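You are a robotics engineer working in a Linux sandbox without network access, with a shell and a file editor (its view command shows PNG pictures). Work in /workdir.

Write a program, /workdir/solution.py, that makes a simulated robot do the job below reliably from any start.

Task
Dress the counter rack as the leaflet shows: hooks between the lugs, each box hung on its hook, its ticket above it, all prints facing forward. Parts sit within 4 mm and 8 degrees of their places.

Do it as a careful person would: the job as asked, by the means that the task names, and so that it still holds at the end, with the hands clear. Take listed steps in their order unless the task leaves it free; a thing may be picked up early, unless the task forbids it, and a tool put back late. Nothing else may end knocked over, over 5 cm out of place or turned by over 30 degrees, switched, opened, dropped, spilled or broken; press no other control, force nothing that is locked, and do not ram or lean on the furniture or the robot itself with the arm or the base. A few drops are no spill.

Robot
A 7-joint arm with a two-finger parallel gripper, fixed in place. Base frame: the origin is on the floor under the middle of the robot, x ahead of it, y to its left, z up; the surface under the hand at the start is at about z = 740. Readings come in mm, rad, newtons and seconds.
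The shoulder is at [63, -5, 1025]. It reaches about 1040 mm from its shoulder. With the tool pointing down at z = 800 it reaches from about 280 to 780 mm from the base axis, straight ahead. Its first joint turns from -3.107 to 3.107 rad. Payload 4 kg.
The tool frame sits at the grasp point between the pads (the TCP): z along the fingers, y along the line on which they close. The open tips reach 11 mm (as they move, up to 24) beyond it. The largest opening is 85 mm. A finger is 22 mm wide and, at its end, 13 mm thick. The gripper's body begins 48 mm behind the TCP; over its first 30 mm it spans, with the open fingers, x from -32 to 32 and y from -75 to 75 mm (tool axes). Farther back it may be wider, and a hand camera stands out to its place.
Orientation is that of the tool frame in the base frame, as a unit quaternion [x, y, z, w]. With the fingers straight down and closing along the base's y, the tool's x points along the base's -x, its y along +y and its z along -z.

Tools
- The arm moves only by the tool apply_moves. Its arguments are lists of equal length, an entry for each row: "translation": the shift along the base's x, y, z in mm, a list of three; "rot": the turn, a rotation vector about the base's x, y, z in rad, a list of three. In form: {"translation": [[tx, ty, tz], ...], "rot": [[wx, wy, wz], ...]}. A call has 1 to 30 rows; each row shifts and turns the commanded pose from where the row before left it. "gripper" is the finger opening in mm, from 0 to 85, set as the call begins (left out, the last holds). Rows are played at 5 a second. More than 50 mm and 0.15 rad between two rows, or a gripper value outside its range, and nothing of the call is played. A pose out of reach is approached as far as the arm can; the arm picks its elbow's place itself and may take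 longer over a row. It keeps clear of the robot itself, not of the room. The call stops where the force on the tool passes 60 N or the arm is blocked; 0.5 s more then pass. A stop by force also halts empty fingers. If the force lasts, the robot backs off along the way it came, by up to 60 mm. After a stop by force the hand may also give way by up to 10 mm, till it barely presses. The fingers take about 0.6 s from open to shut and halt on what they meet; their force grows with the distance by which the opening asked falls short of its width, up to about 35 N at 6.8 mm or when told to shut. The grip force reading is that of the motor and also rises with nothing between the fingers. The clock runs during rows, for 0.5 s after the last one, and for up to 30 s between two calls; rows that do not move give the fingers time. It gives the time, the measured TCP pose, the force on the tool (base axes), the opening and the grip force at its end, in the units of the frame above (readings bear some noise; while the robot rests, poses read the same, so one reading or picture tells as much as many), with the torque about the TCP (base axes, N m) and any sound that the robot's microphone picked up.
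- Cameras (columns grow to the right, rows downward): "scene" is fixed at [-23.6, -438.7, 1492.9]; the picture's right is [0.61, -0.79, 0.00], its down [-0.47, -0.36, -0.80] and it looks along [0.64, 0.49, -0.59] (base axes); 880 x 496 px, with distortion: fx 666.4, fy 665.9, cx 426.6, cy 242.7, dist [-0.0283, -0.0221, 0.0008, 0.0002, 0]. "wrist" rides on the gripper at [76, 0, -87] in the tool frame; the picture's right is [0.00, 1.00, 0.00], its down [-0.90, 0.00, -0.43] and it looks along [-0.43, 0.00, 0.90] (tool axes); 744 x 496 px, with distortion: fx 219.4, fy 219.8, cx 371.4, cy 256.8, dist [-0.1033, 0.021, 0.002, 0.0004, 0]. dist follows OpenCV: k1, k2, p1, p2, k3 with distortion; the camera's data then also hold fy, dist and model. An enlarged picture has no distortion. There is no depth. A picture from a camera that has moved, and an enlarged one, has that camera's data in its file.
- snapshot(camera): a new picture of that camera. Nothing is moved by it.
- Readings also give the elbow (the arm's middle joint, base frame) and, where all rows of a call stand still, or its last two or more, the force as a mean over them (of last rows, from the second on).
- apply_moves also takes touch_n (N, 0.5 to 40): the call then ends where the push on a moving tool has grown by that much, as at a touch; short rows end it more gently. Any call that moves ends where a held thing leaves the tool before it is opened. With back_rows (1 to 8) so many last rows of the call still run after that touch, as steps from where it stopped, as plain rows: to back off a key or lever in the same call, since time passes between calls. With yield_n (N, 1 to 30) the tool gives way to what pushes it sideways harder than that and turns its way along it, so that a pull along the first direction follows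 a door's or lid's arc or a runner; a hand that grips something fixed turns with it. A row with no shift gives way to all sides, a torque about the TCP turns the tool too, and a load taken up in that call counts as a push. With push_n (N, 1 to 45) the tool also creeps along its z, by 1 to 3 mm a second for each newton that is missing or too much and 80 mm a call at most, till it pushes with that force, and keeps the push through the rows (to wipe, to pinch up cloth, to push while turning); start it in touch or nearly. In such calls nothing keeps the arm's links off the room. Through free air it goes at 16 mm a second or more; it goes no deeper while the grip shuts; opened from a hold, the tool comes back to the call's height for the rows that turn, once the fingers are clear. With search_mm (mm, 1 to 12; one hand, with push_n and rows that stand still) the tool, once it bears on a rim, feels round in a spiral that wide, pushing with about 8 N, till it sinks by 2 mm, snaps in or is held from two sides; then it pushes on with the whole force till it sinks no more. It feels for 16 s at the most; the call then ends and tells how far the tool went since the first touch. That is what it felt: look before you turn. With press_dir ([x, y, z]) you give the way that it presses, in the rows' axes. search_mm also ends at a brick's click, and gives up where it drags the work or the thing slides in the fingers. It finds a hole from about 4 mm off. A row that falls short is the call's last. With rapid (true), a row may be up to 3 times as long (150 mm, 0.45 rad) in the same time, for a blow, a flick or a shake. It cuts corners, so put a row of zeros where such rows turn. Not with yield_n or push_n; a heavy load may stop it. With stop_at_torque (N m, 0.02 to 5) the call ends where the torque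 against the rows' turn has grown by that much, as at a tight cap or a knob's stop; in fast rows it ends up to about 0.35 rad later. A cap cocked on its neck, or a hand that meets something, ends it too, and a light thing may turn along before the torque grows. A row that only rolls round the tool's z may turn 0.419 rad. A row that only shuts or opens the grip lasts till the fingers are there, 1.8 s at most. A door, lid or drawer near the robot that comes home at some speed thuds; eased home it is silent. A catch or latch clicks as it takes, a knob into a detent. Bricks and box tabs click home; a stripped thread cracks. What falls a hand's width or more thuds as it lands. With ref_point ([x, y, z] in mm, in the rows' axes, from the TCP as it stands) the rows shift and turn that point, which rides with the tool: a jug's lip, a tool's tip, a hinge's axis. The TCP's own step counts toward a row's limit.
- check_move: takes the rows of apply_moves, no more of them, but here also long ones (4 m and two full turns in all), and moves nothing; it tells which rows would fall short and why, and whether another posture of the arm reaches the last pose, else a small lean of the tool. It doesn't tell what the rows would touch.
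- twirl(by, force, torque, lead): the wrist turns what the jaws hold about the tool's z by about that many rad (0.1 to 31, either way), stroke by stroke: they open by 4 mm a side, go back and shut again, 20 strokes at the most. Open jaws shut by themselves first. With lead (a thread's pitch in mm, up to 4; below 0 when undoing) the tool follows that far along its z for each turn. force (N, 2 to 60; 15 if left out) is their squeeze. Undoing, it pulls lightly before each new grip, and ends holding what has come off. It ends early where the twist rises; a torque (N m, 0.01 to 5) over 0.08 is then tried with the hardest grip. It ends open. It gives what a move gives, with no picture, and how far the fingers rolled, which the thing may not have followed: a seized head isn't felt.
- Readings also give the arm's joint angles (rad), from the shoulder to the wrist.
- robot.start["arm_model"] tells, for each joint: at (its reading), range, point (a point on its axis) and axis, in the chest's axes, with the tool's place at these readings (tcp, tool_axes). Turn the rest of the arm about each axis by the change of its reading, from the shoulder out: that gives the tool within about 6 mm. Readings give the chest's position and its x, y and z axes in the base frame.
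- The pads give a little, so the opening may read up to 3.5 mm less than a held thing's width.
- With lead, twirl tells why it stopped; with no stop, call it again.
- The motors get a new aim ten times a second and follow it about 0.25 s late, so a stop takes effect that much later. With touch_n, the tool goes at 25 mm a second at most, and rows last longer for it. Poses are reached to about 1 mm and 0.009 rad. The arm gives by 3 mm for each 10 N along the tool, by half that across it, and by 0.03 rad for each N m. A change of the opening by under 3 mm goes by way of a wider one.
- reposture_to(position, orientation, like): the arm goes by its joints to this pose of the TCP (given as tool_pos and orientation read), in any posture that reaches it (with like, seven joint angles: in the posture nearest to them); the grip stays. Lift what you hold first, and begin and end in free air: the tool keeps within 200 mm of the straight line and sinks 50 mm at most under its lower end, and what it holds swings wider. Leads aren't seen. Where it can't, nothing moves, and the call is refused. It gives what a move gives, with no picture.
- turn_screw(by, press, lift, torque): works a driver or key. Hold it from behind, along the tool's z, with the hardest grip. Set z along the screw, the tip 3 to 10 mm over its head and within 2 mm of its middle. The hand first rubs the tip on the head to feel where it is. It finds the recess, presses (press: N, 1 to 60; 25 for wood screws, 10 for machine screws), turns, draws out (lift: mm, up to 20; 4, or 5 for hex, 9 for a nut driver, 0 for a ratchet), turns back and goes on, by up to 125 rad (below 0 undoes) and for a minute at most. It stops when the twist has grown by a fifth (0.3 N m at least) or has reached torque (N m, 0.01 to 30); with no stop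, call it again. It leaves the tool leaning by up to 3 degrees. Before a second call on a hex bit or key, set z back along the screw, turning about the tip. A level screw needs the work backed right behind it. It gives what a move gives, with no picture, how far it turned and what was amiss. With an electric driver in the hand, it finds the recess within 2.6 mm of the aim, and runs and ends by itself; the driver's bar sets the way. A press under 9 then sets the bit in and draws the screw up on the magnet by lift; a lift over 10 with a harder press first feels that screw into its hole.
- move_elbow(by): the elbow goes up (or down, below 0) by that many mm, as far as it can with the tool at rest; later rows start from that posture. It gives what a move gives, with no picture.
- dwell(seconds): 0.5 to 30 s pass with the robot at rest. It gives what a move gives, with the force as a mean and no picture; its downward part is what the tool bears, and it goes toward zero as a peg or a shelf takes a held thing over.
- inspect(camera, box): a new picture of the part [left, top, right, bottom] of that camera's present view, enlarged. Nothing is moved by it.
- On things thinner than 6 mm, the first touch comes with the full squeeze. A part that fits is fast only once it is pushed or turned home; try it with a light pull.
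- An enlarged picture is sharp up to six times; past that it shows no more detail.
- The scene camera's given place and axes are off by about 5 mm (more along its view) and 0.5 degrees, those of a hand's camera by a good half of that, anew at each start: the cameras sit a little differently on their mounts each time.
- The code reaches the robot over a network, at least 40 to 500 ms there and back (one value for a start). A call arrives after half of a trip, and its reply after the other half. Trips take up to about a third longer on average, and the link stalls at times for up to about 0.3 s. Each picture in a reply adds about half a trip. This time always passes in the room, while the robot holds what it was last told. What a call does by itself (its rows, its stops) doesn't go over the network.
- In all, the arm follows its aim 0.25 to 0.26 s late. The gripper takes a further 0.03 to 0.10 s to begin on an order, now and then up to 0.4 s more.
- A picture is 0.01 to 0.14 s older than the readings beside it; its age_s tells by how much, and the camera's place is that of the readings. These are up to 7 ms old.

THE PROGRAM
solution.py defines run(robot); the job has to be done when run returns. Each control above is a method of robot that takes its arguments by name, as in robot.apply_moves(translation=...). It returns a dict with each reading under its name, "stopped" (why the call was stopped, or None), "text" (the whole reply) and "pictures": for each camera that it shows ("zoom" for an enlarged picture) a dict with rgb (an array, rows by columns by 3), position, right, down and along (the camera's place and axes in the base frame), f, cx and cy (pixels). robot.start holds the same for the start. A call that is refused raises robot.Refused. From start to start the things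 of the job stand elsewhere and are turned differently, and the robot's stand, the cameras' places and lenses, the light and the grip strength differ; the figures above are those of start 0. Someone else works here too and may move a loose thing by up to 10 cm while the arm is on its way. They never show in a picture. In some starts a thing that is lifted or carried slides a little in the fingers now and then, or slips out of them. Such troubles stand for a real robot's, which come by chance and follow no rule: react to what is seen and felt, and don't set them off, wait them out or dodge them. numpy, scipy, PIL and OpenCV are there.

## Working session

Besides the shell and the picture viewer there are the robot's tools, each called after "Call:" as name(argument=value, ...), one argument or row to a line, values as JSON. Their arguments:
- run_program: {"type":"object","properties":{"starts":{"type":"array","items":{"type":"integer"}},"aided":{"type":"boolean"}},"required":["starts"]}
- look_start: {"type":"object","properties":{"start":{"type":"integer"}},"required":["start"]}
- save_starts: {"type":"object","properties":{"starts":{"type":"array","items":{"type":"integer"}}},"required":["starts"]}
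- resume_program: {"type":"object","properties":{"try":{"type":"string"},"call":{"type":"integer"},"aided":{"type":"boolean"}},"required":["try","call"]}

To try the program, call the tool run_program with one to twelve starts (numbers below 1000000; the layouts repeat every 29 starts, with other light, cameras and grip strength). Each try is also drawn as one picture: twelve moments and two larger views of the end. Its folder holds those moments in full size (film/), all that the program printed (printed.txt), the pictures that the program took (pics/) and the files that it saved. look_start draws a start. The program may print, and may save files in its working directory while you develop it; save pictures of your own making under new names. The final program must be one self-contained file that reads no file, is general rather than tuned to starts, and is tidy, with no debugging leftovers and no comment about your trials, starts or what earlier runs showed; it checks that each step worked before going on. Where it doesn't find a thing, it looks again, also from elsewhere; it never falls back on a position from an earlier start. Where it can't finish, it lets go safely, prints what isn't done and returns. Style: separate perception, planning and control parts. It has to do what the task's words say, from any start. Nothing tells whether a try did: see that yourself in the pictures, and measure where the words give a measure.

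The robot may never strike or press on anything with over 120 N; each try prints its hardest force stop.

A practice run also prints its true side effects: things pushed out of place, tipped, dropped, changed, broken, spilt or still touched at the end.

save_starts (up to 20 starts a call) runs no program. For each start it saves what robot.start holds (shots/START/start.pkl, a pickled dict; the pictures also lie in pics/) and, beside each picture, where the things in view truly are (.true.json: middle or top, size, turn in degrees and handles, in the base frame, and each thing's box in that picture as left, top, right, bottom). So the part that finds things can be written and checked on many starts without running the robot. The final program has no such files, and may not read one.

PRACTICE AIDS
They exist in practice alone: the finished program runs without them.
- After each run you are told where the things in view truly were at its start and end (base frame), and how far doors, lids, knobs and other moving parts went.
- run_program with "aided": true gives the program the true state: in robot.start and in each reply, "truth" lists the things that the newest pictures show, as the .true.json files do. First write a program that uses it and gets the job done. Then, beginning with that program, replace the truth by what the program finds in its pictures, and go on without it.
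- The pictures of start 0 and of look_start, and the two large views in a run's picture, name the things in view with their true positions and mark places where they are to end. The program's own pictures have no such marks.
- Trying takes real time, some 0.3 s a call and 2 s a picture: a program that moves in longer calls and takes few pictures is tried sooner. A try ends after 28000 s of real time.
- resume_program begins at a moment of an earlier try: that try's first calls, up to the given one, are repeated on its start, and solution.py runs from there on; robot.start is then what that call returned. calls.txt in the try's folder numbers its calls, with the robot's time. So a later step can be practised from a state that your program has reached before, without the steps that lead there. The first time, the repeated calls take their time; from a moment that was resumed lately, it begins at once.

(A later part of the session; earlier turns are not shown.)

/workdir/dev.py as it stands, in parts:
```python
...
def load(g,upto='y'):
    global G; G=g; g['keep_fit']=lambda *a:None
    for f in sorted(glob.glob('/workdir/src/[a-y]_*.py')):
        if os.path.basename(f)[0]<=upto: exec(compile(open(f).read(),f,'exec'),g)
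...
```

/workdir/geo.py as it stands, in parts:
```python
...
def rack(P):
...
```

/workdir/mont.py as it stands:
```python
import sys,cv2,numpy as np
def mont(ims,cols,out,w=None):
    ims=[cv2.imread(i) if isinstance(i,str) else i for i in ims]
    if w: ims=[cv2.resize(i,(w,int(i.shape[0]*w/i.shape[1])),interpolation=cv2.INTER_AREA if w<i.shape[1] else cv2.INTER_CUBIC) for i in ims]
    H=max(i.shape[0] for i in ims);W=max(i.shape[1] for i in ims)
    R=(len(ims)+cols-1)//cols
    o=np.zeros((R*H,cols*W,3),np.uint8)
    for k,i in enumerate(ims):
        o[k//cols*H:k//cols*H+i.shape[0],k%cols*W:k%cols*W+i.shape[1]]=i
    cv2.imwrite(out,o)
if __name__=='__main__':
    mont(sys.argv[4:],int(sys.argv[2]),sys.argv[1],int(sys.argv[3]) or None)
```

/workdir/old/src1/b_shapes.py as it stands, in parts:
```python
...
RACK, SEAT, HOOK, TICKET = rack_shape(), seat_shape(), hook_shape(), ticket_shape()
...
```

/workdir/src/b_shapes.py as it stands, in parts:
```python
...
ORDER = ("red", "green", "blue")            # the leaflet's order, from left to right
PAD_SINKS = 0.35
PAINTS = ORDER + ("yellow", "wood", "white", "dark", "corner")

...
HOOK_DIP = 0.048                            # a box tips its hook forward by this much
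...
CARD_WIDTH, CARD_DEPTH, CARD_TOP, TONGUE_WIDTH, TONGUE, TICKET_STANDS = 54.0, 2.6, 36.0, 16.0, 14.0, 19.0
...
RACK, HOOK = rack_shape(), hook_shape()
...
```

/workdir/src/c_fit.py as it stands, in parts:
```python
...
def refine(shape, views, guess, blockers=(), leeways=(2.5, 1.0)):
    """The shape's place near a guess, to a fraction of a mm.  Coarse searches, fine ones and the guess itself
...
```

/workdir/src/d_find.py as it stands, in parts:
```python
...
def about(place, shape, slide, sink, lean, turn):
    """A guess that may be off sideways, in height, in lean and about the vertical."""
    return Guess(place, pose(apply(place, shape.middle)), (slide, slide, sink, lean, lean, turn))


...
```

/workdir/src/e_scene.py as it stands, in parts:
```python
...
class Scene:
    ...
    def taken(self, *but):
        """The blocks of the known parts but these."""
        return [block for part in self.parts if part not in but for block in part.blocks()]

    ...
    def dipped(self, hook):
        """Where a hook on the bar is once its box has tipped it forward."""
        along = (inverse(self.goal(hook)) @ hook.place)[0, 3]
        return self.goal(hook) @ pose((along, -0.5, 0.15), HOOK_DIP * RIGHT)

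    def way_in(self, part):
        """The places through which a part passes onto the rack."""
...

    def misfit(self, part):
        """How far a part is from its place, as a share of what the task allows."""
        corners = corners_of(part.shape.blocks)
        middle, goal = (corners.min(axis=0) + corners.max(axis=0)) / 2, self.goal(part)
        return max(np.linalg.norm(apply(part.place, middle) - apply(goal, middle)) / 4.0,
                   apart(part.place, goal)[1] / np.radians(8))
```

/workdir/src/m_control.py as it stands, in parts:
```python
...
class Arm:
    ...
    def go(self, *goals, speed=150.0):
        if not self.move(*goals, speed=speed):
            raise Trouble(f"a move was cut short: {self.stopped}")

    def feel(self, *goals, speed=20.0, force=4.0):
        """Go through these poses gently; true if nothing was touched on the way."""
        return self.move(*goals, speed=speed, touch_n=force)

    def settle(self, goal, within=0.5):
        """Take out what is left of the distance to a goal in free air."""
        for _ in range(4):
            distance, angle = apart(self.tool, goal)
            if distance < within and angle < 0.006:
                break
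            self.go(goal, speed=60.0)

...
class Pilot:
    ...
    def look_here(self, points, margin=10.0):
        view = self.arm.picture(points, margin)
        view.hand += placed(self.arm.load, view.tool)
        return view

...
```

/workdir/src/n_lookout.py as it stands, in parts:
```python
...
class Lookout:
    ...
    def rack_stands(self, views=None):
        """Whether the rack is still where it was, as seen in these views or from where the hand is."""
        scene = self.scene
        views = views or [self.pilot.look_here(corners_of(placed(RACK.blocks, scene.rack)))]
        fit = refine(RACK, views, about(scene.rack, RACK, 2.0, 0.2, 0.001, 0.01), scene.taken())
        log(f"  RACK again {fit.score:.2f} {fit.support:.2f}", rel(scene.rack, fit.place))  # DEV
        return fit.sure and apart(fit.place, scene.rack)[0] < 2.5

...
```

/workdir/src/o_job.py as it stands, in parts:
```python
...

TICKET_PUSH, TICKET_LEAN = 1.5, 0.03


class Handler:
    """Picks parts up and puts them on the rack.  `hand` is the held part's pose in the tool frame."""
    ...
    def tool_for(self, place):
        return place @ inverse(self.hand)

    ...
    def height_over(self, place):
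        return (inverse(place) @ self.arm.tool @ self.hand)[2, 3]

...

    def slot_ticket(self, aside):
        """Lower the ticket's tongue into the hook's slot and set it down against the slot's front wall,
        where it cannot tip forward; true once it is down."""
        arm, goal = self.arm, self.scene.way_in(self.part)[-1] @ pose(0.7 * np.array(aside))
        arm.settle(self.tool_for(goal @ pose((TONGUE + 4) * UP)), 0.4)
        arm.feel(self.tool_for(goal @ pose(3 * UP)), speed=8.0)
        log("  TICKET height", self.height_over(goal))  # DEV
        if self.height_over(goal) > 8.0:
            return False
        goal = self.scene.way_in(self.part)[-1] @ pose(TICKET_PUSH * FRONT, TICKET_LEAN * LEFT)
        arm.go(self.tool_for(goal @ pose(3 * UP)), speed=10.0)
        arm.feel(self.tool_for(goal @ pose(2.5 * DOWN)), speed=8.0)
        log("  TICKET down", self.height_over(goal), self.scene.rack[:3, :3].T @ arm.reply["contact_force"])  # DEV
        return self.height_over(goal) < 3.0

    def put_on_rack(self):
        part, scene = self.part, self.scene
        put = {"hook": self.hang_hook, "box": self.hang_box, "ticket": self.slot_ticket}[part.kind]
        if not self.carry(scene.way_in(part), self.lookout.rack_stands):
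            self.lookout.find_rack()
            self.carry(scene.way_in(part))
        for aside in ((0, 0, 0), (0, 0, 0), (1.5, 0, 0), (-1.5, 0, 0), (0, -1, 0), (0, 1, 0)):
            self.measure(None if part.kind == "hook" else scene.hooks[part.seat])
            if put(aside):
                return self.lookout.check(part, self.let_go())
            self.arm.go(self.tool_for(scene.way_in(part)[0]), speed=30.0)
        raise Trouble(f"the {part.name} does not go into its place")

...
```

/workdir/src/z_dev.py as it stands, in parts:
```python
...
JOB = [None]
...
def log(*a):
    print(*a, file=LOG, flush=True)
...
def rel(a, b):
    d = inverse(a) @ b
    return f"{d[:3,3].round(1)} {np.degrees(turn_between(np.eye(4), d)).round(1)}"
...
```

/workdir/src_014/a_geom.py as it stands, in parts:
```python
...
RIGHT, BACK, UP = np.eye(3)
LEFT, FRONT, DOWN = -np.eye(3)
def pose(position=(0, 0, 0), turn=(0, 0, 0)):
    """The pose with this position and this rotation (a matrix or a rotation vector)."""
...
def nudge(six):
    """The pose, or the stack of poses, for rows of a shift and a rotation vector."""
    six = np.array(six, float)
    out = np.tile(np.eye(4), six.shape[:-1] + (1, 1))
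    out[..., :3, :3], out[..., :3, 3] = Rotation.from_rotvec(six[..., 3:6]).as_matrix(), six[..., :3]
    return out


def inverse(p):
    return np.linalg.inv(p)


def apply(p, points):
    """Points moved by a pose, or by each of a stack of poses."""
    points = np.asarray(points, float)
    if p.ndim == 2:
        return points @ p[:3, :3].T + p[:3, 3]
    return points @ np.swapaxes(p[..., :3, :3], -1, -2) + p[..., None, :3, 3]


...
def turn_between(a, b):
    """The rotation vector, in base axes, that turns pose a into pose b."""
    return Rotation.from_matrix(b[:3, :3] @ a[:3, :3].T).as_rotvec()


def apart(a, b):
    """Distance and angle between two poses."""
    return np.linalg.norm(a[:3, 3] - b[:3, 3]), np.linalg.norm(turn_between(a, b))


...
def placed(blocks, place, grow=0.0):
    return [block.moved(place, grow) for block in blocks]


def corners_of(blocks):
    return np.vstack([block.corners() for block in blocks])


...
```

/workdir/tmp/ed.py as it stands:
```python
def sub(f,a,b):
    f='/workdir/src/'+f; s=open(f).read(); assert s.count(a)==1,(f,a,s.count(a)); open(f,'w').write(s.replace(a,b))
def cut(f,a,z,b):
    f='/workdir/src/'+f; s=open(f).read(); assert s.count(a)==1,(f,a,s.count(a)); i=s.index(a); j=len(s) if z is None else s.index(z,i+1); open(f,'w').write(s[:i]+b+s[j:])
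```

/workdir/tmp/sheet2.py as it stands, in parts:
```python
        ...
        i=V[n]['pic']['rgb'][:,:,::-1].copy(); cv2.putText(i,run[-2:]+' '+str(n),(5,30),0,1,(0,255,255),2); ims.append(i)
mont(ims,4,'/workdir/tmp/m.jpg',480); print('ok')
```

```bash
cd /workdir && cat src/n_lookout.py src/z_dev.py; cat tmp/ed.py tmp/x0.py tmp/x3.py
```

```text
# ======================================================================================
# Control: looking for things, and looking whether they are where they should be
# ======================================================================================

LIKELY = 0.42               # the least score of a search that is worth a closer look


class Lookout:
    def __init__(self, pilot):
        self.pilot, self.arm, self.scene = pilot, pilot.arm, pilot.scene

    @property
    def ahead(self):
        """The heading from the rack's front toward its back."""
        return bearing(self.scene.rack[:3, 1])

    def stand_back(self):
        self.pilot.face(apply(self.scene.rack, [(0, -110, 0)]), self.ahead, 0.3, 460.0)

    def _overviews(self):
        """Pictures of the whole table, from both cameras and with the arm in various places."""
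        for heading in (None, 0.0, 0.8, -0.8, 1.5, -1.5):
            if heading is not None:
                spot = pose(TABLE_Z * UP, heading * UP) @ pose(560 * RIGHT)
                yield from self.pilot.look(apply(spot, grid((-450, 450), (-450, 450), [0])), [heading], 0.3, 520.0)
            yield View(self.arm.robot.snapshot(camera="scene")["pictures"]["scene"])

    def find_rack(self):
        """Find the rack, and with it the hand camera's true place.  What hangs on the rack goes with it."""
        scene, before, rack = self.scene, self.scene.rack, Thing("rack", RACK, "yellow")
        label_rest = [pose(-np.mean(LABEL[2:]) * BACK)]
        table = ground(pose(TABLE_Z * UP), (-1000, 1000, -1000, 1000), 10.0, [])
        for overview in self._overviews():
            fits = search(rack, label_rest, [overview], table, step=10.0)
            log("RACK", [round(float(f.score), 2) for f in fits])  # DEV
            if not fits or fits[0].score < LIKELY:
                continue
            scene.move_rack(pose([*fits[0].place[:2, 3], TABLE_Z], bearing(fits[0].place[:3, 0]) * UP))
            points = apply(scene.rack, [(x, y, z) for x in (-135, 135) for y, z in ((-90, 0), (0, LUG_TOP))])
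            views = self.pilot.look(points, self.ahead + np.array([-1.4, 0, 1.4]), 0.1, 290.0, margin=20.0)
            if len(views) > 1:
                place, correction, support = calibrate(views, scene.rack, scene.taken())
                log("CALIB", place.tolist(), correction[:3, 3], turn_between(np.eye(4), correction) * 1000, support)  # DEV
                if support > (0.8 if before is None else 0.65):
                    scene.move_rack(place)
                    if before is None:
                        scene.table, self.arm.correction = place, correction
                    return
            scene.move_rack(before)
        raise Trouble("the rack was not found")

    def rack_stands(self, views=None):
        """Whether the rack is still where it was, as seen in these views or from where the hand is."""
        scene = self.scene
        views = views or [self.pilot.look_here(corners_of(placed(RACK.blocks, scene.rack)))]
        fit = refine(RACK, views, about(scene.rack, RACK, 2.0, 0.2, 0.001, 0.01), scene.taken())
        log(f"  RACK again {fit.score:.2f} {fit.support:.2f}", rel(scene.rack, fit.place))  # DEV
        return fit.sure and apart(fit.place, scene.rack)[0] < 2.5

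    def _tiles(self, y, slant):
        table = self.scene.table
        tiles = [apply(table, grid((x - 190, x + 190), (y - 195, y + 195), [0])) for x in (-300, -150, 0, 150, 280)]
        nearer_first = 1 if apply(inverse(table), self.arm.tool[:3, 3])[0] < 0 else -1
        views = [view for tile in tiles[::nearer_first]
                 for view in self.pilot.look(tile, [bearing(table[:3, 1])], slant, 430.0)]
        if len(views) < 3:
            raise Trouble("the table cannot be looked over")
        self.arm.grey = np.median([plain_grey(view.rgb) for view in views], axis=0)
        for view in views:
            view.grey = self.arm.grey
        return views

    def _ticket_views(self):
        """A picture along the ticket holder, in which the tickets show their faces."""
        holder = self.scene.holders[1]
        if holder.place is None or all(ticket.done for ticket in self.scene.tickets):
            return []
        along = holder.place[:3, 1] * np.sign(holder.place[:3, 1] @ self.scene.table[:3, 1])
        return self.pilot.look(corners_of(holder.blocks()), [bearing(along)], 0.5, 340.0, holder, 45.0)

    def fit(self, thing, views, place, slide=2.0, sink=0.4, lean=0.02, turn=0.03, blockers=()):
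        """The thing's fit near a place, in those of the views that show it."""
        views, others = showing(views, apply(place, thing.shape.middle), -30) or views, self.scene.blocks(thing)
        guess = about(place, thing.shape, slide, sink, lean, turn)
        fit = refine(thing.shape, views, guess, others + list(blockers), (2.5, 1.0) if slide > 1 else (1.0,))
        if thing.kind != "hook":
            fit = fit._replace(place=levelled(fit.place, thing.shape, others))
        show(thing, views, fit, place)  # DEV
        return fit

    def survey(self):
        """Look over the table: check what is known and seek what is not."""
        scene = self.scene
        if self.arm.gap < 80:
            self.stand_back()
            self.arm.grip(85)
        views = self._tiles(-95, 0.3)
        if not self.rack_stands(views):
            self.find_rack()
        self._recheck(scene.boxes + scene.holders + scene.hooks, views)
        self._seek_all(scene.boxes + scene.holders, views)
        views += self._ticket_views()
        self._recheck(scene.tickets, views)
        self._seek_all(scene.tickets + scene.hooks, views)
        for elsewhere in ((90, 0.3), (-60, 0.75)):
            if any(part.place is None and part.tries < MOST_TRIES for part in scene.parts):
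                self._seek_all(scene.things, self._tiles(*elsewhere))

    def _recheck(self, things, views):
        for thing in things:
            if thing.place is not None and not thing.done and showing(views, thing.middle()):
                fit = self.fit(thing, views, thing.place)
                thing.place = fit.place
                if not fit.sure:
                    thing.lose()

    def _searches(self, thing):
        """Where to seek a thing, likeliest first: rests, and a frame with an area in it."""
        scene = self.scene
        holder = {"hook": scene.holders[0], "ticket": scene.holders[1]}.get(thing.kind)
        if holder is not None and holder.place is not None:
            area = (-80, 80, -5, 5) if thing.kind == "hook" else (-5, 5, -50, 50)
            yield thing.laid_out, pose(holder.place[:3, 3], bearing(holder.place[:3, 0]) * UP), area
        elif thing.last_seen is None or thing.kind in ("box", "holder"):
            yield thing.laid_out, scene.table, FREE_TABLE
        if thing.fallen and thing.last_seen is not None:
            x, y, _ = apply(inverse(scene.table) @ thing.last_seen, thing.shape.middle)
            yield thing.fallen, scene.table, (x - 160, x + 160, y - 160, y + 160)
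        if thing.fallen:
            yield thing.fallen, scene.table, np.add(FREE_TABLE, (-60, 150, 0, 0))

    def _seek_all(self, things, views):
        for thing in things:
            if thing.place is None and thing.tries < MOST_TRIES:
                thing.place = self._seek(thing, views)

    def _seek(self, thing, views):
        scene, best = self.scene, Fit(None, 0.0, 0.0)
        for rests, frame, area in self._searches(thing):
            loose = rests is thing.fallen
            points = ground(frame, area, 5.0, scene.blocks(thing) if loose else [])
            fits = search(thing, rests, views, points, scene.blocks(thing), scene.taken(thing))
            log("SEEK", thing.name, loose, [(round(float(f.score), 2), where(scene, f.place)) for f in fits])  # DEV
            for rough in (fit for fit in fits[:3] if fit.score > LIKELY):
                fit = None if loose else self._right_way_round(thing, self.fit(thing, views, rough.place), views)
                if fit is None or fit.worth < 1.4:
                    fit = self._look_closely(thing, rough.place, loose)
                best = max(best, fit, key=lambda fit: fit.worth)
                if best.worth > 1.35:
                    return best.place
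        return best.place if best.sure else None

    def _right_way_round(self, thing, fit, views):
        """For a box, the fit with its print on the side where the views show it; None if they do not tell."""
        vote = print_ahead(thing, fit.place, views, self.scene.blocks(thing)) if thing.kind == "box" else 1.0
        log("  print", vote)  # DEV
        if abs(vote) < 0.2:
            return None
        return fit if vote > 0 else self.fit(thing, views, fit.place @ pose(turn=np.pi * UP))

    def _look_closely(self, thing, place, loose):
        """A thing's fit near a place, from two close views; those of a box face one of its broad sides."""
        scene, middle, broad = self.scene, apply(place, thing.shape.middle), place[:3, 1]
        heading = bearing(middle - self.arm.kinematics.shoulder)
        if thing.kind == "box" and abs(broad[2]) < 0.6:
            heading += wrap(2 * (bearing(broad) - heading)) / 2
        points = apply(place, corners_of(thing.shape.blocks))
        views = self.pilot.look(points, [heading - 0.5, heading + 0.5], 0.55, 320.0, thing, 25.0)
        if loose and views:
            spot = ground(pose([*middle[:2], TABLE_Z]), (-24, 24, -24, 24), 4.0, scene.blocks(thing))
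            fits = search(thing, thing.fallen, views, spot, scene.blocks(thing), scene.taken(thing), step=4.0)
            fits = [self.fit(thing, views, fit.place, 1.5, 1.5, 0.05, 0.05) for fit in fits[:3]]
        else:
            fits = [self.fit(thing, views, place)] if views else []
        fit = max(fits, key=lambda fit: fit.worth + fit.score, default=Fit(place, 0.0, 0.0))
        return self._right_way_round(thing, fit, views) or fit

    def confirm(self, part):
        """Check from where the hand is that a part has not moved, and sharpen its place."""
        views = [self.pilot.look_here(corners_of(part.blocks()), 14.0)]
        fit = self.fit(part, views, part.place)
        turned = part.kind == "box" and print_ahead(part, fit.place, views, self.scene.blocks(part)) < -0.3
        if turned or not fit.sure or apart(fit.place, part.place)[0] > 6:
            part.lose()
            raise Trouble(f"the {part.name} is not as it was seen before")
        part.place = fit.place

    def front_views(self, parts):
        points = np.vstack([apply(self.scene.goal(part), corners_of(part.shape.blocks)) for part in parts])
        return self.pilot.look(points, [self.ahead - 0.5, self.ahead + 0.5], 0.8, 290.0, margin=15.0)

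    def judge(self, part, views, place):
        """Find a part near a place on the rack and note whether it sits as it should."""
        if not views:
            return
        fit = self.fit(part, views, place, 2.5, 1.5, 0.06, 0.04)
        if fit.worth < 1.4 and part.kind == "box":
            fit = max(fit, self.fit(part, views, place, 12.0, 4.0, 0.08, 0.15), key=lambda fit: fit.worth)
        part.place = (self._right_way_round(part, fit, views) or fit).place
        part.done = self.scene.misfit(part) < (1.0 if part.done else 0.95)
        log("  JUDGE", part.name, f"{fit.score:.2f} misfit {self.scene.misfit(part):.2f}", rel(self.scene.goal(part), part.place))  # DEV
        if not fit.sure:
            part.lose()

    def check(self, part, place):
        """Judge a part that was let go on the rack: from where the hand is and, in doubt, from the front."""
        self.judge(part, [self.pilot.look_here(apply(place, corners_of(part.shape.blocks)), 14.0)], place)
        if not part.done and (part.place is None or part.kind != "ticket"):
            self.judge(part, self.front_views([part]), place)

    def check_rack(self):
        """Judge all that is on the rack, from the front."""
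        self.stand_back()
        if not self.rack_stands():
            self.find_rack()
        for seat in range(3):
            parts = [part for part in self.scene.parts if part.seat == seat and part.done]
            views = self.front_views(parts) if parts else []
            for part in parts:
                self.judge(part, views, part.place)


import pickle, time, traceback
np.set_printoptions(suppress=True, precision=2, linewidth=200)
LOG = open("log.txt", "w")
COUNT = [0]
JOB = [None]
T0 = time.time()
NAMES = {"hook": "display hook", "ticket": "hook ticket", "red box": "crayon box", "green box": "chalk box", "blue box": "paper clip box"}
def log(*a):
    print(*a, file=LOG, flush=True)
def watch(job): JOB[0] = job
def note(kind, arm, goal, extra):
    r = arm.reply; S = JOB[0].scene
    at = arm.tool[:3, 3] if S.rack is None else apply(inverse(S.rack), arm.tool[:3, 3])
    skip = ('t','tool_pos','orientation','contact_force','mean force','wrist_torque','finger_gap','grasp_force','joint angles','elbow','chest position','chest axes',"joints allow a turn about the tool's z of")
    log(f"      {kind} t={r['t']} at {at.round(1)} miss {(arm.tool[:3,3]-goal[:3,3]).round(1)} {np.linalg.norm(turn_between(arm.tool,goal)):.3f} F {np.array(r['contact_force'])} gap {arm.gap} {extra or '' if isinstance(extra,dict) else extra} {arm.stopped or ''}",
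        *[l for l in r['text'].split('\n') if l.split(':')[0] not in skip and l != arm.stopped and not l.startswith('stopped')])
def keep_picture(view, picture, arm):
    COUNT[0] += 1
    view.n = COUNT[0]; view.truth = getattr(arm, 'seen', None)
    S = JOB[0].scene
    p = dict(picture); p['rgb'] = cv2.imencode('.jpg', picture['rgb'], [cv2.IMWRITE_JPEG_QUALITY, 97, cv2.IMWRITE_JPEG_SAMPLING_FACTOR, cv2.IMWRITE_JPEG_SAMPLING_FACTOR_444])[1]
    with open("views.pkl", "ab") as f:
        pickle.dump(dict(n=COUNT[0], pic=p, correction=arm.correction, grey=arm.grey, tool=view.tool, gap=arm.gap, truth=view.truth, rack=S.rack,
                         places={t.name: t.place for t in S.things}, hand=JOB[0].handler.hand), f)
    log(f"      picture {COUNT[0]} f={picture['f']:.0f} real {time.time()-T0:.0f}")
def keep_fit(shape, views, guess, blockers, leeways):
    with open("refits.pkl", "ab") as f:
        pickle.dump(dict(marks=shape.marks if shape is not RACK else None, pics=[getattr(v, 'n', 0) for v in views], guess=(guess.place, guess.frame, guess.sigma), blockers=[(b.frame, b.half) for b in blockers], leeways=leeways), f)
def rel(a, b):
    d = inverse(a) @ b
    return f"{d[:3,3].round(1)} {np.degrees(turn_between(np.eye(4), d)).round(1)}"
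def where(S, place):
    p = inverse(S.rack) @ place
    return f"{p[:3,3].round(0)} yaw {np.degrees(bearing(p[:3,0])):.0f} down {-p[2,:3].round(2)}"
def centre_of(thing, place):
    c = corners_of(thing.shape.blocks)
    return apply(place, (0, -31.8, -8.5) if thing.kind == 'hook' else (c.min(0) + c.max(0)) / 2)
def show(thing, views, fit, place, tag="fit"):
    c = centre_of(thing, fit.place); err = ''
    T = [t for v in views for t in (v.truth or []) if t['name'] == NAMES.get(thing.name, NAMES.get(thing.kind, thing.name))]
    if T:
        t = min(T, key=lambda t: np.linalg.norm(t['centre'] - c))
        err = f"TRUE err {(JOB[0].scene.rack[:3,:3].T @ (c - t['centre'])).round(1)} tilt {np.degrees(np.arccos(np.clip(fit.place[2,2],-1,1))):.0f}/{t['tilt']}"
    log(f"    {tag} {thing.name} pics {[v.n for v in views]} score {fit.score:.2f} sup {fit.support:.2f} moved {rel(place, fit.place)} {err}")
    with open("fits.pkl", "ab") as f:
        pickle.dump(dict(tag=tag, name=thing.name, pics=[v.n for v in views], place=fit.place, guess=place, score=fit.score), f)
def describe(transfer):
    tool = transfer.tool; x = abs(tool[0, 1]) > .5; z = tool[:3, 2]
    lean = np.degrees(np.arctan2(z[1] if x else z[0], -z[2])); side = np.sign((np.cross(tool[:3, 0], z))[0 if x else 1]) * (-1 if x else 1)
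    return f"{'xy'[1-int(x)]}{lean:+.0f}{'+' if side>0 else '-'} tip {apply(tool,(0,0,tip_reach(transfer.width))).round(1)} " + (f"REST {where(JOB[0].scene, transfer.rest[-1])}" if transfer.rest else '')
def report(job):
    log("END", job.pilot.arm.reply['t'], f"real {time.time()-T0:.0f}", [(p.name, p.tries) for p in job.scene.parts if p.tries != 1 or not p.done])
    if job.scene.rack is not None:
        with open("end.pkl", "wb") as f: pickle.dump(dict(rack=job.scene.rack, places={t.name: t.place for t in job.scene.things}), f)
def sub(f,a,b):
    f='/workdir/src/'+f; s=open(f).read(); assert s.count(a)==1,(f,a,s.count(a)); open(f,'w').write(s.replace(a,b))
def cut(f,a,z,b):
    f='/workdir/src/'+f; s=open(f).read(); assert s.count(a)==1,(f,a,s.count(a)); i=s.index(a); j=len(s) if z is None else s.index(z,i+1); open(f,'w').write(s[:i]+b+s[j:])
import sys; sys.path.insert(0,'/workdir')
import dev
def restore(robot, run, n, start):
    """A Job in the state of picture n of that run."""
    dev.G = globals()
    s0 = pickle.load(open(f'/workdir/shots/{start}/start.pkl','rb'))
    first = dict(robot.start); first['arm_model'] = s0['arm_model']
    r = robot.snapshot(camera='wrist'); first.update(robot.dwell(seconds=.5)); first['pictures'] = r['pictures']
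    class R:
        def __getattr__(s, k): return getattr(robot, k)
    rr = R(); rr.start = first
    job = Job(rr); d = dev.views_of(run)[n]
    job.scene.rack = job.scene.table = d['rack']; job.pilot.arm.correction = d['correction']; job.pilot.arm.grey = d['grey']
    for t in job.scene.things:
        t.place = d['places'][t.name]
        if t in job.scene.parts and t.place is not None and apart(t.place, job.scene.goal(t))[0] < 25: t.done = True
    return job, d
def run(robot):
    global TICKET_PUSH, TICKET_LEAN
    job, d = restore(robot, '014_start2', 64, 2)
    arm, S, H, L = job.pilot.arm, job.scene, job.handler, job.lookout
    part = S.tickets[2]
    for TICKET_PUSH, TICKET_LEAN in [(1.5, 0.03), (1.5, 0.0), (2.2, 0.06), (1.0, 0.03)] * 3:
        log('TRY', TICKET_PUSH, TICKET_LEAN)
        part.done = False
        try: job.handle(part)
        except Trouble as e: log('TROUBLE', e); job.recover(part)
```

```bash
cd /workdir && ls runs | tail -8; grep -v "^      " runs/019*/log.txt | cut -c1-190 | head -90
```

```text
013_start11
013_start9
014_start2
015_start2
016_start2
017_start2
018_start2
019_start2
TRY 1.5 0.03
PART blue ticket [ 89.  -2. 202.] yaw -0 down [ 0.01 -0.14 -0.99] x+23+ tip [0.  4.2 9.8] 
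    fit blue ticket pics [1] score 0.89 sup 1.00 moved [0.1 0.7 0. ] [-0.1 -0.   0.1] TRUE err [ 0.   0.6 -0.6] tilt 8/6
    fit blue ticket pics [2] score 0.88 sup 1.00 moved [ 0.1 -0.8 -0.1] [-1.9 -0.2  0.1] TRUE err [ 0.   0.2 -0.7] tilt 6/6
    held blue ticket pics [3] score 0.84 sup 0.98 moved [-0.   0.3 -0.2] [-0.5 -0.2 -0.5] TRUE err [-0.1  0.6  0.1] tilt 6/6
  RACK again 0.69 0.94 [ 0.9 -0.5 -0. ] [-0. -0. -0.]
    held blue ticket pics [5] score 0.82 sup 0.91 moved [-0.1  0.1 -0. ] [ 0.2 -0.2 -0.5] TRUE err [ 0.1 -0.3 -0.1] tilt 3/3
    fit right hook pics [5] score 0.74 sup 0.91 moved [ 0. -1.  0.] [ 0.3 -0.3  0.1] TRUE err [ 0.1 -0.   0.4] tilt 3/3
  TICKET height 3.2040255203292674
  TICKET down 0.07123802263165757 [0.22 2.76 3.5 ]
    fit blue ticket pics [6] score 0.88 sup 0.89 moved [ 0.1 -0.4 -0.7] [-0.   0.3 -0.3] TRUE err [-0.1  0.  -1.1] tilt 2/3
  print 1.0
  JUDGE blue ticket 0.88 misfit 0.78 [-0.1 -2.7 -0.6] [ 1.7 -0.1  0. ]
TRY 1.5 0.0
PART blue ticket [ 90.  -3. 202.] yaw 0 down [-0.   -0.03 -1.  ] x+23+ tip [0.  4.2 9.8] 
    fit blue ticket pics [7] score 0.85 sup 1.00 moved [ 0.2 -0.9  0.2] [ 0.1 -0.   0.1] TRUE err [ 0.1 -0.9 -0.8] tilt 2/3
    fit blue ticket pics [8] score 0.87 sup 1.00 moved [0.1 1.1 0.2] [ 1.8  0.1 -0.1] TRUE err [ 0.2 -0.1 -0.6] tilt 4/3
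    held blue ticket pics [9] score 0.85 sup 0.97 moved [0.1 0.4 0.2] [-0.4 -0.2  0.3] TRUE err [-0.3 -0.1 -0.1] tilt 3/3
  RACK again 0.66 0.97 [ 1.  -0.5 -0. ] [-0. -0.  0.]
    held blue ticket pics [11] score 0.85 sup 0.98 moved [ 0.1  0.1 -0. ] [ 0.  -0.3  0.4] TRUE err [-0.1  0.1 -0.1] tilt 3/3
    fit right hook pics [11] score 0.75 sup 0.81 moved [ 0.7 -0.6 -0. ] [ 0.3  0.3 -0. ] TRUE err [-0.1 -0.3  0.4] tilt 3/3
  TICKET height 2.217511971464944
  TICKET down 0.03588574048734472 [ 0.07 -0.07  1.3 ]
    fit blue ticket pics [12] score 0.85 sup 1.00 moved [ 0.  -0.1  0. ] [ 0.  -0.   0.4] TRUE err [-0.4 -0.  -0.4] tilt 3/3
  print 1.0
  JUDGE blue ticket 0.85 misfit 0.82 [ 0.9 -2.5  0.1] [3.2 0.3 0.4]
TRY 2.2 0.06
PART blue ticket [ 91.  -2. 203.] yaw 0 down [ 0.   -0.06 -1.  ] x+23+ tip [0.  4.2 9.8] 
    fit blue ticket pics [13] score 0.85 sup 1.00 moved [ 0.   0.1 -0.1] [-0.   0.   0.1] TRUE err [-0.3  0.1 -0.5] tilt 3/3
    fit blue ticket pics [14] score 0.87 sup 1.00 moved [ 0.1  0.2 -0.3] [ 0.2 -0.3 -0.1] TRUE err [-0.2  0.3 -0.8] tilt 3/3
    held blue ticket pics [15] score 0.84 sup 0.96 moved [-0.1 -0.4  0.2] [-0.7  0.2 -1.1] TRUE err [ 0.1  0.2 -0.1] tilt 3/3
  RACK again 0.69 0.95 [ 0.8 -0.1 -0. ] [-0.  0. -0.]
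    held blue ticket pics [17] score 0.84 sup 0.97 moved [-0.1  0.1  0.1] [ 0.1  0.1 -1. ] TRUE err [ 0.1 -0.2 -0. ] tilt 3/3
    fit right hook pics [17] score 0.74 sup 0.90 moved [ 0.2 -1.1  0. ] [ 0.2 -0.3  0.1] TRUE err [ 0.3 -0.8  0.5] tilt 3/3
  TICKET height 2.647378960984618
  TICKET down 2.4814358016258886 [-0.55  3.11 -1.6 ]
    fit blue ticket pics [18] score 0.88 sup 0.98 moved [ 0.2 -0.5  0.7] [ 5.9  0.6 -0.2] TRUE err [ 0.5 -0.3  2.6] tilt 6/5
  print 1.0
  JUDGE blue ticket 0.88 misfit 1.16 [ 0.3 -2.3  3.2] [5.6 0.5 0. ]
TRY 1.0 0.03
PART blue ticket [ 90.  -2. 206.] yaw 0 down [ 0.01 -0.1  -1.  ] x+23+ tip [0.  4.2 9.8] 
    fit blue ticket pics [19] score 0.81 sup 0.93 moved [ 0.  -0.4  0. ] [0.  0.  0.1] TRUE err [ 0.5 -0.7  2.6] tilt 6/5
    fit blue ticket pics [20] score 0.70 sup 0.81 moved [-0.1  1.1  0.3] [ 3.4 -1.4  0.5] TRUE err [ 0.2 -0.3  2.9] tilt 9/5
    held blue ticket pics [21] score 0.83 sup 0.93 moved [-0.1 -1.3 -3.3] [-3.6  0.  -0.7] TRUE err [-0.1 -0.1 -0.1] tilt 6/5
  RACK again 0.64 0.94 [ 0.8 -0.6 -0.1] [ 0.  -0.  -0.1]
    held blue ticket pics [23] score 0.81 sup 0.87 moved [-0.   0.  -0.1] [ 0.1  0.  -0.8] TRUE err [-0.1  0.5  0.3] tilt 3/3
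    fit right hook pics [23] score 0.74 sup 0.79 moved [-0.6 -0.7 -0. ] [ 0.3  0.3 -0.1] TRUE err [0.2 0.3 0.4] tilt 3/3
  TICKET height 2.277283426904642
  TICKET down 0.6819013959488522 [0.93 4.03 1.  ]
    fit blue ticket pics [24] score 0.87 sup 1.00 moved [-0.7 -0.5 -1. ] [ 0.3 -0.4 -0.4] TRUE err [-0.2 -0.1 -0.8] tilt 2/3
  print 1.0
  JUDGE blue ticket 0.87 misfit 0.80 [-0.3 -2.8 -0.3] [ 2.1 -0.1 -0.5]
TRY 1.5 0.03
PART blue ticket [ 90.  -3. 202.] yaw -1 down [-0.   -0.04 -1.  ] x+23+ tip [0.  4.2 9.8] 
    fit blue ticket pics [25] score 0.83 sup 1.00 moved [ 0.1 -0.6  0.1] [0.1 0.  0.2] TRUE err [-0.1 -0.7 -0.7] tilt 2/3
    fit blue ticket pics [26] score 0.88 sup 1.00 moved [-0.1  1.1  0.1] [ 1.5  0.1 -0.1] TRUE err [-0.2  0.1 -0.5] tilt 4/3
    held blue ticket pics [27] score 0.85 sup 0.91 moved [0.1 0.  0.5] [-0.7 -0.3  0.8] TRUE err [ 0.3 -0.1 -0.6] tilt 3/3
  RACK again 0.62 0.94 [ 0.9 -0.5 -0.1] [-0. -0. -0.]
    held blue ticket pics [29] score 0.85 sup 0.94 moved [ 0.1  0.1 -0.1] [ 0.2 -0.2  0.8] TRUE err [-0.4 -0.2  0.3] tilt 3/3
    fit right hook pics [29] score 0.76 sup 0.82 moved [ 0.4 -0.9  0. ] [ 0.3 -0.2  0.1] TRUE err [ 0.1 -0.6  0.5] tilt 3/3
  TICKET height 3.9009083917405647
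  TICKET down -0.08903241257559458 [-0.13  4.1   0.5 ]
    fit blue ticket pics [30] score 0.82 sup 1.00 moved [ 0.2 -1.   0. ] [ 0.8  0.1 -0.1] TRUE err [-0.7 -0.9 -0.5] tilt 2/4
  print 1.0
  JUDGE blue ticket 0.82 misfit 1.01 [ 0.6 -3.6 -0.1] [2.2 0.  0. ]
TRY 1.5 0.0
PART blue ticket [ 91.  -4. 202.] yaw 0 down [ 0.   -0.04 -1.  ] x+23+ tip [0.  4.2 9.8] 
    fit blue ticket pics [31] score 0.84 sup 1.00 moved [ 0.   0.1 -0.1] [0.  0.  0.2] TRUE err [-0.7 -0.8 -0.6] tilt 2/4
    fit blue ticket pics [32] score 0.87 sup 1.00 moved [ 0.2  1.1 -0.1] [ 1.6  0.  -0.2] TRUE err [-0.5  0.  -0.7] tilt 4/4
    held blue ticket pics [33] score 0.84 sup 0.97 moved [-0.1  0.1 -3.4] [-0.4  0.   0.4] TRUE err [-0.1  0.6  0.5] tilt 3/3
  RACK again 0.64 0.97 [ 0.7 -0.6 -0.1] [-0.  -0.  -0.1]
    held blue ticket pics [35] score 0.84 sup 0.96 moved [-0.1  0.1 -0.3] [0.3 0.1 0.4] TRUE err [-0.3  0.  -0.6] tilt 3/3
    fit right hook pics [35] score 0.77 sup 0.93 moved [ 0.7 -0.8 -0. ] [ 0.2 -0.3  0.1] TRUE err [0.1 0.2 0.5] tilt 3/3
  TICKET height 3.7517789413734732
  TICKET down -0.3819228435104449 [-0.77  3.61 -0.2 ]
    fit blue ticket pics [36] score 0.81 sup 1.00 moved [-0.2 -0.6 -0.1] [ 0.2 -0.2 -0.1] TRUE err [-0.6 -1.  -0.9] tilt 4/5
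  print 1.0
  JUDGE blue ticket 0.81 misfit 1.03 [ 0.9 -3.3 -0.4] [ 3.6 -0.4 -0.1]
TRY 2.2 0.06
PART blue ticket [ 91.  -3. 202.] yaw -0 down [-0.01 -0.06 -1.  ] x+23+ tip [0.  4.2 9.8] 
    fit blue ticket pics [37] score 0.82 sup 1.00 moved [0.1 0.1 0.2] [-0.1 -0.   0.3] TRUE err [-0.5 -0.8 -0.8] tilt 4/5
    fit blue ticket pics [38] score 0.87 sup 1.00 moved [ 0.2  0.9 -0.1] [ 1.1  0.3 -0.5] TRUE err [-0.3 -0.2 -0.8] tilt 5/5
    held blue ticket pics [39] score 0.87 sup 0.97 moved [-0.1  0.5  0.5] [-0.6  0.   0.5] TRUE err [-0.6 -0.2  0.1] tilt 5/4
  RACK again 0.63 0.95 [ 0.7 -0.5 -0.1] [ 0.  0. -0.]
    held blue ticket pics [41] score 0.86 sup 0.96 moved [-0.1  0.1 -0.1] [0.2 0.1 0.5] TRUE err [ 0.1  0.3 -0.4] tilt 3/3
    fit right hook pics [41] score 0.72 sup 0.89 moved [-0.2 -0.8 -0. ] [ 0.2 -0.3  0.1] TRUE err [-0.1  0.2  0.5] tilt 3/3
  TICKET height 2.5087746911994806
  TICKET down 0.15228177962227463 [-0.27  3.11 -1.5 ]
    fit blue ticket pics [42] score 0.86 sup 1.00 moved [-0.2 -0.  -0.3] [ 5.4  0.4 -0. ] TRUE err [-0.1 -0.2 -0.7] tilt 5/5
  print 1.0
```

View /workdir/start0/pics/000_scene.png

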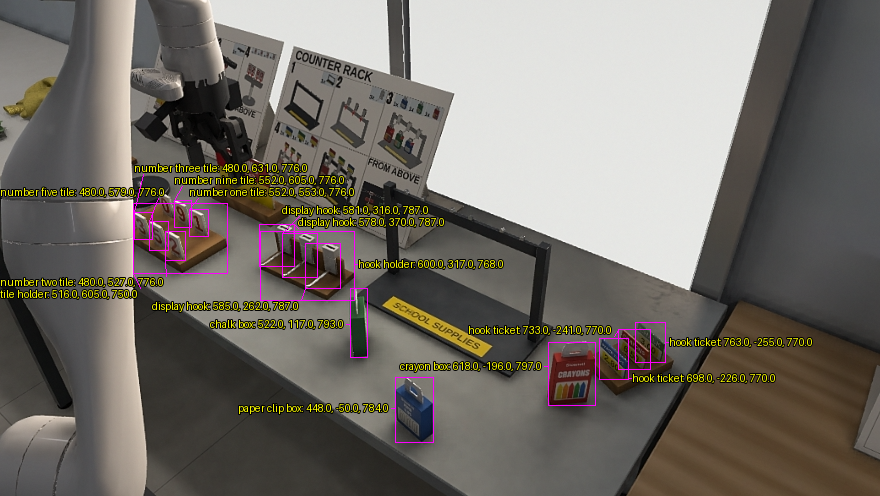

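```bash
cd /workdir && cat > tmp/e1.py <<'EOF'
import sys; sys.path.insert(0,'/workdir/tmp')
from ed import *
sub('o_job.py','TICKET_PUSH, TICKET_LEAN = 1.5, 0.03\n\n\n','')
cut('o_job.py','    def slot_ticket(self, aside):','    def put_on_rack','''    def slot_ticket(self, aside):
        """Lower the ticket's tongue into the hook's slot and set it down against the slot's front wall,
        where it cannot tip forward, and toward its place along the bar; true once it is down."""
        arm, slot = self.arm, self.scene.way_in(self.part)[-1]
        goal = slot @ pose(0.7 * np.array(aside))
        arm.settle(self.tool_for(goal @ pose((TONGUE + 4) * UP)), 0.4)
        arm.feel(self.tool_for(goal @ pose(3 * UP)), speed=8.0)
        log("  TICKET height", self.height_over(goal))  # DEV
        if self.height_over(goal) > 8.0:
            return False
        along = np.clip((inverse(slot) @ self.scene.goal(self.part))[0, 3], -0.7, 0.7)
        goal = slot @ pose((along, -1.0, 0), 0.03 * LEFT)
        arm.go(self.tool_for(goal @ pose(3 * UP)), speed=10.0)
        arm.feel(self.tool_for(goal @ pose(2.5 * DOWN)), speed=8.0)
        log("  TICKET down", self.height_over(goal), self.scene.rack[:3, :3].T @ arm.reply["contact_force"])  # DEV
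        return self.height_over(goal) < 2.0

''')
sub('e_scene.py','pose((along, -0.5, 0.15), HOOK_DIP * RIGHT)','pose((along, -0.7, 0.15), HOOK_DIP * RIGHT)')
cut('e_scene.py','    def misfit(self, part):',None,'''    def misfit(self, part):
        """How far a part is from its place, as a share of what is allowed.  A ticket's place goes with
        its hook, and less is allowed for it there."""
        corners, goal = corners_of(part.shape.blocks), self.goal(part)
        middle, turned = (corners.min(axis=0) + corners.max(axis=0)) / 2, apart(part.place, goal)[1]
        allowed, hook = MOST_OFF, self.hooks[part.seat]
        if part.kind == "ticket" and hook.done:
            allowed, goal = 0.7 * MOST_OFF, self.way_in(part)[-1]
        return max(np.linalg.norm(apply(part.place, middle) - apply(goal, middle)) / allowed, turned / MOST_TURNED)
''')
sub('b_shapes.py','PAD_SINKS = 0.35\n','MOST_OFF, MOST_TURNED = 4.0, np.radians(8)  # how far a part may end from its place\nPAD_SINKS = 0.35\n')
cut('n_lookout.py','    def rack_stands(','    def _tiles','''    def rack_stands(self, views=None):
        """Whether the rack is still where it was, as seen in these views or from where the hand is.
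        If it is, its place is sharpened."""
        scene = self.scene
        views = views or [self.pilot.look_here(corners_of(placed(RACK.blocks, scene.rack)))]
        fit = refine(RACK, views, about(scene.rack, RACK, 2.0, 0.2, 0.001, 0.01), scene.taken())
        log(f"  RACK again {fit.score:.2f} {fit.support:.2f}", rel(scene.rack, fit.place), rack_error(views, fit.place))  # DEV
        if not fit.sure or apart(fit.place, scene.rack)[0] > 2.5:
            return False
        x, y, _ = (inverse(scene.rack) @ fit.place)[:3, 3]
        scene.rack = scene.rack @ nudge(0.3 * np.array([x, y, 0, 0, 0, turn_between(scene.rack, fit.place)[2]]))
        return True

''')
sub('z_dev.py','def describe(','''def rack_error(views, place):
    T = [t for v in views for t in (v.truth or []) if 'rack' in t['name']]
    if not T: return ''
    S = JOB[0].scene; R = S.rack[:3, :3].T
    return f"TRUE err fit {(R @ (apply(place, (0, -22.5, 95)) - T[0]['centre'])).round(1)} kept {(R @ (apply(S.rack, (0, -22.5, 95)) - T[0]['centre'])).round(1)}"
def describe(''')
EOF
python3 tmp/e1.py && python3 build.py && cat shots/0/pics/*scene*.true.json | head -c 1500; grep -n "def tpose" -A8 dev.py
```

```text
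1905 lines
{"time_s": 0.0, "things": [{"name": "display hook", "centre": [578.0, 370.0, 787.0], "size": [26.0, 78.0, 51.0], "yaw": -86.0, "tilt": 1, "foot_top_z": [761.0, 813.0], "box": [259, 224, 294, 266]}, {"name": "crayon box", "centre": [618.0, -196.0, 797.0], "size": [54.0, 18.0, 114.0], "yaw": -47.0, "tilt": 0, "foot_top_z": [740.0, 854.0], "box": [548, 342, 595, 405]}, {"name": "hook ticket", "centre": [733.0, -241.0, 770.0], "size": [54.0, 3.0, 50.0], "yaw": -114.0, "tilt": 3, "foot_top_z": [745.0, 795.0], "box": [618, 329, 650, 369]}, {"name": "display hook", "centre": [581.0, 316.0, 787.0], "size": [26.0, 78.0, 51.0], "yaw": -86.0, "tilt": 1, "foot_top_z": [761.0, 813.0], "box": [282, 233, 317, 277]}, {"name": "chalk box", "centre": [522.0, 117.0, 793.0], "size": [50.0, 22.0, 106.0], "yaw": 42.0, "tilt": 0, "foot_top_z": [740.0, 846.0], "box": [350, 288, 367, 357]}, {"name": "hook ticket", "centre": [763.0, -255.0, 770.0], "size": [54.0, 3.0, 50.0], "yaw": -114.0, "tilt": 3, "foot_top_z": [745.0, 795.0], "box": [635, 322, 665, 362]}, {"name": "display hook", "centre": [585.0, 262.0, 787.0], "size": [26.0, 78.0, 51.0], "yaw": -86.0, "tilt": 1, "foot_top_z": [761.0, 813.0], "box": [305, 243, 340, 288]}, {"name": "paper clip box", "centre": [448.0, -50.0, 784.0], "size": [52.0, 22.0, 88.0], "yaw": -100.0, "tilt": 0, "foot_top_z": [740.0, 828.0], "box": [395, 377, 433, 442]}, {"name": "hook ticket", "centre": [698.0, -226.0, 770.0], "size": [54.0, 3.0, 50.0], "yaw": -114.0, "tilt29:def tpose(t, local): return G['pose'](t['centre'], [0, 0, np.radians(t['yaw'])]) @ G['pose'](local)
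```

```bash
cd /workdir && python3 -c "
import json,glob
for s in (0,2,5):
  for f in glob.glob(f'shots/{s}/pics/*.true.json'):
    print(f,[(t['name']) for t in json.load(open(f))['things']], [k for k in json.load(open(f))])
"; cat dev.py
```

```text
shots/0/pics/000_wrist.true.json ['display hook', 'crayon box', 'hook ticket', 'display hook', 'chalk box', 'hook ticket', 'display hook', 'paper clip box', 'hook ticket', 'hook holder', 'number two tile', 'number one tile', 'number five tile', 'number nine tile', 'number three tile', 'tile holder'] ['time_s', 'things']
shots/0/pics/000_scene.true.json ['display hook', 'crayon box', 'hook ticket', 'display hook', 'chalk box', 'hook ticket', 'display hook', 'paper clip box', 'hook ticket', 'hook holder', 'number two tile', 'number one tile', 'number five tile', 'number nine tile', 'number three tile', 'tile holder'] ['time_s', 'things']
shots/2/pics/000_wrist.true.json ['display hook', 'crayon box', 'hook ticket', 'display hook', 'chalk box', 'hook ticket', 'display hook', 'paper clip box', 'hook ticket', 'hook holder', 'number two tile', 'number one tile', 'counter rack', 'number five tile'] ['time_s', 'things']
shots/2/pics/000_scene.true.json ['display hook', 'crayon box', 'hook ticket', 'display hook', 'chalk box', 'hook ticket', 'display hook', 'paper clip box', 'hook ticket', 'hook holder', 'number two tile', 'number one tile', 'counter rack', 'number five tile'] ['time_s', 'things']
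shots/5/pics/000_wrist.true.json ['display hook', 'crayon box', 'hook ticket', 'display hook', 'chalk box', 'hook ticket', 'display hook', 'paper clip box', 'hook ticket', 'counter rack'] ['time_s', 'things']
shots/5/pics/000_scene.true.json ['display hook', 'crayon box', 'hook ticket', 'display hook', 'chalk box', 'hook ticket', 'display hook', 'paper clip box', 'hook ticket', 'counter rack'] ['time_s', 'things']
import glob,pickle,json,os,sys,time,re
import numpy as np, cv2
from mont import mont
np.set_printoptions(suppress=True,precision=2,linewidth=200)
G={}
def load(g,upto='y'):
    global G; G=g; g['keep_fit']=lambda *a:None
    for f in sorted(glob.glob('/workdir/src/[a-y]_*.py')):
        if os.path.basename(f)[0]<=upto: exec(compile(open(f).read(),f,'exec'),g)
def draw(view,shape,place,img=None,col=(255,0,255),text=None):
    if img is None: img=view.rgb[:,:,::-1].copy()
    P=G['apply'](place,shape.edges_seen(G['apply'](G['inverse'](place),view.eye))[0])
    for u in view.project(P[view.sees(P)]):
        cv2.circle(img,(int(u[0]*16),int(u[1]*16)),18,col,-1,cv2.LINE_AA,4)
    if text: cv2.putText(img,text,(5,28),0,.9,(0,255,255),2)
    return img
def views_of(run):
    out={}
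    with open(f'/workdir/runs/{run}/views.pkl','rb') as f:
        while True:
            try: d=pickle.load(f)
            except EOFError: break
            d['pic']['rgb']=cv2.imdecode(d['pic']['rgb'],1); out[d['n']]=d
    return out
def mkview(d,corr=None,grey=None):
    v=G['View'](d['pic'],d['correction'] if corr is None else corr,grey if grey is not None else d.get('grey')); v.tool=d['tool']
    if v.tool is not None: v.hand=G['placed'](G['hand_outline'](d['gap']),v.tool)
    v.n=d['n']; return v
def tpose(t, local): return G['pose'](t['centre'], [0, 0, np.radians(t['yaw'])]) @ G['pose'](local)
```

Call:
run_program(
  starts=[5,0],
  aided=true,
)

```text
start 5: the program ran to its end; ended at 720 s after 370 calls; force stops 0; side effects: none; picture: runs/020_start5/film.png
truly, at the start (base frame, mm): display hook middle [547.0, 314.0, 787.0], turned -61.0 degrees; crayon box middle [578.0, -262.0, 797.0], turned 163.0 degrees; hook ticket middle [723.0, -285.0, 770.0], turned -87.0 degrees; display hook middle [574.0, 267.0, 787.0], turned -61.0 degrees; chalk box middle [489.0, 2.0, 793.0], turned 165.0 degrees; hook ticket middle [756.0, -283.0, 770.0], turned -87.0 degrees; display hook middle [600.0, 219.0, 787.0], turned -61.0 degrees; paper clip box middle [518.0, -91.0, 784.0], turned -68.0 degrees; hook ticket middle [684.0, -286.0, 770.0], turned -87.0 degrees; counter rack middle [669.0, -5.0, 835.0], turned -90.0 degrees
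truly, at the end (base frame, mm): display hook middle [659.0, 85.0, 915.0], turned -90.0 degrees; crayon box middle [655.0, 84.0, 849.0], turned -90.0 degrees; hook ticket middle [689.0, 84.0, 954.0], turned -91.0 degrees; display hook middle [659.0, -6.0, 915.0], turned -90.0 degrees; chalk box middle [654.0, -6.0, 853.0], turned -90.0 degrees; hook ticket middle [689.0, -6.0, 954.0], turned -90.0 degrees; display hook middle [659.0, -94.0, 915.0], turned -90.0 degrees; paper clip box middle [654.0, -94.0, 862.0], turned -90.0 degrees; hook ticket middle [689.0, -95.0, 954.0], turned -90.0 degrees; counter rack middle [669.0, -5.0, 835.0], turned -90.0 degrees
The rack is dressed.

start 0: the program ran to its end; ended at 1401 s after 703 calls; force stops 0; side effects: none; picture: runs/020_start0/film.png
truly, at the start (base frame, mm): display hook middle [578.0, 370.0, 787.0], turned -86.0 degrees; crayon box middle [618.0, -196.0, 797.0], turned -47.0 degrees; hook ticket middle [733.0, -241.0, 770.0], turned -114.0 degrees; display hook middle [581.0, 316.0, 787.0], turned -86.0 degrees; chalk box middle [522.0, 117.0, 793.0], turned 42.0 degrees; hook ticket middle [763.0, -255.0, 770.0], turned -114.0 degrees; display hook middle [585.0, 262.0, 787.0], turned -86.0 degrees; paper clip box middle [448.0, -50.0, 784.0], turned -100.0 degrees; hook ticket middle [698.0, -226.0, 770.0], turned -114.0 degrees; hook holder middle [600.0, 317.0, 768.0], turned -86.0 degrees; number two tile middle [480.0, 527.0, 776.0], turned -90.0 degrees; number one tile middle [552.0, 553.0, 776.0], turned -90.0 degrees; number five tile middle [480.0, 579.0, 776.0], turned -90.0 degrees; number nine tile middle [552.0, 605.0, 776.0], turned -90.0 degrees; number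 three tile middle [480.0, 631.0, 776.0], turned -90.0 degrees; tile holder middle [516.0, 605.0, 750.0], turned -90.0 degrees
truly, at the end (base frame, mm): display hook middle [659.0, 135.0, 915.0], turned -90.0 degrees; crayon box middle [655.0, 135.0, 849.0], turned -90.0 degrees; hook ticket middle [689.0, 135.0, 954.0], turned -91.0 degrees; display hook middle [659.0, -46.0, 915.0], turned -90.0 degrees; chalk box middle [654.0, 45.0, 853.0], turned -90.0 degrees; hook ticket middle [688.0, 44.0, 954.0], turned -90.0 degrees; display hook middle [659.0, 45.0, 915.0], turned -90.0 degrees; paper clip box middle [654.0, -46.0, 862.0], turned 89.0 degrees; hook ticket middle [688.0, -46.0, 954.0], turned -90.0 degrees; counter rack middle [669.0, 45.0, 835.0], turned -90.0 degrees
blue box: the blue box is not as it was seen before; looking again
blue box: the blue box is not as it was seen before; looking again
blue box: the blue box is not as it was seen before; looking again
blue box: the blue box is not as it was seen before; looking again
blue box: the blue box is not as it was seen before; looking again
blue box: the blue box is not as it was seen before; looking again
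Not done: blue box
```

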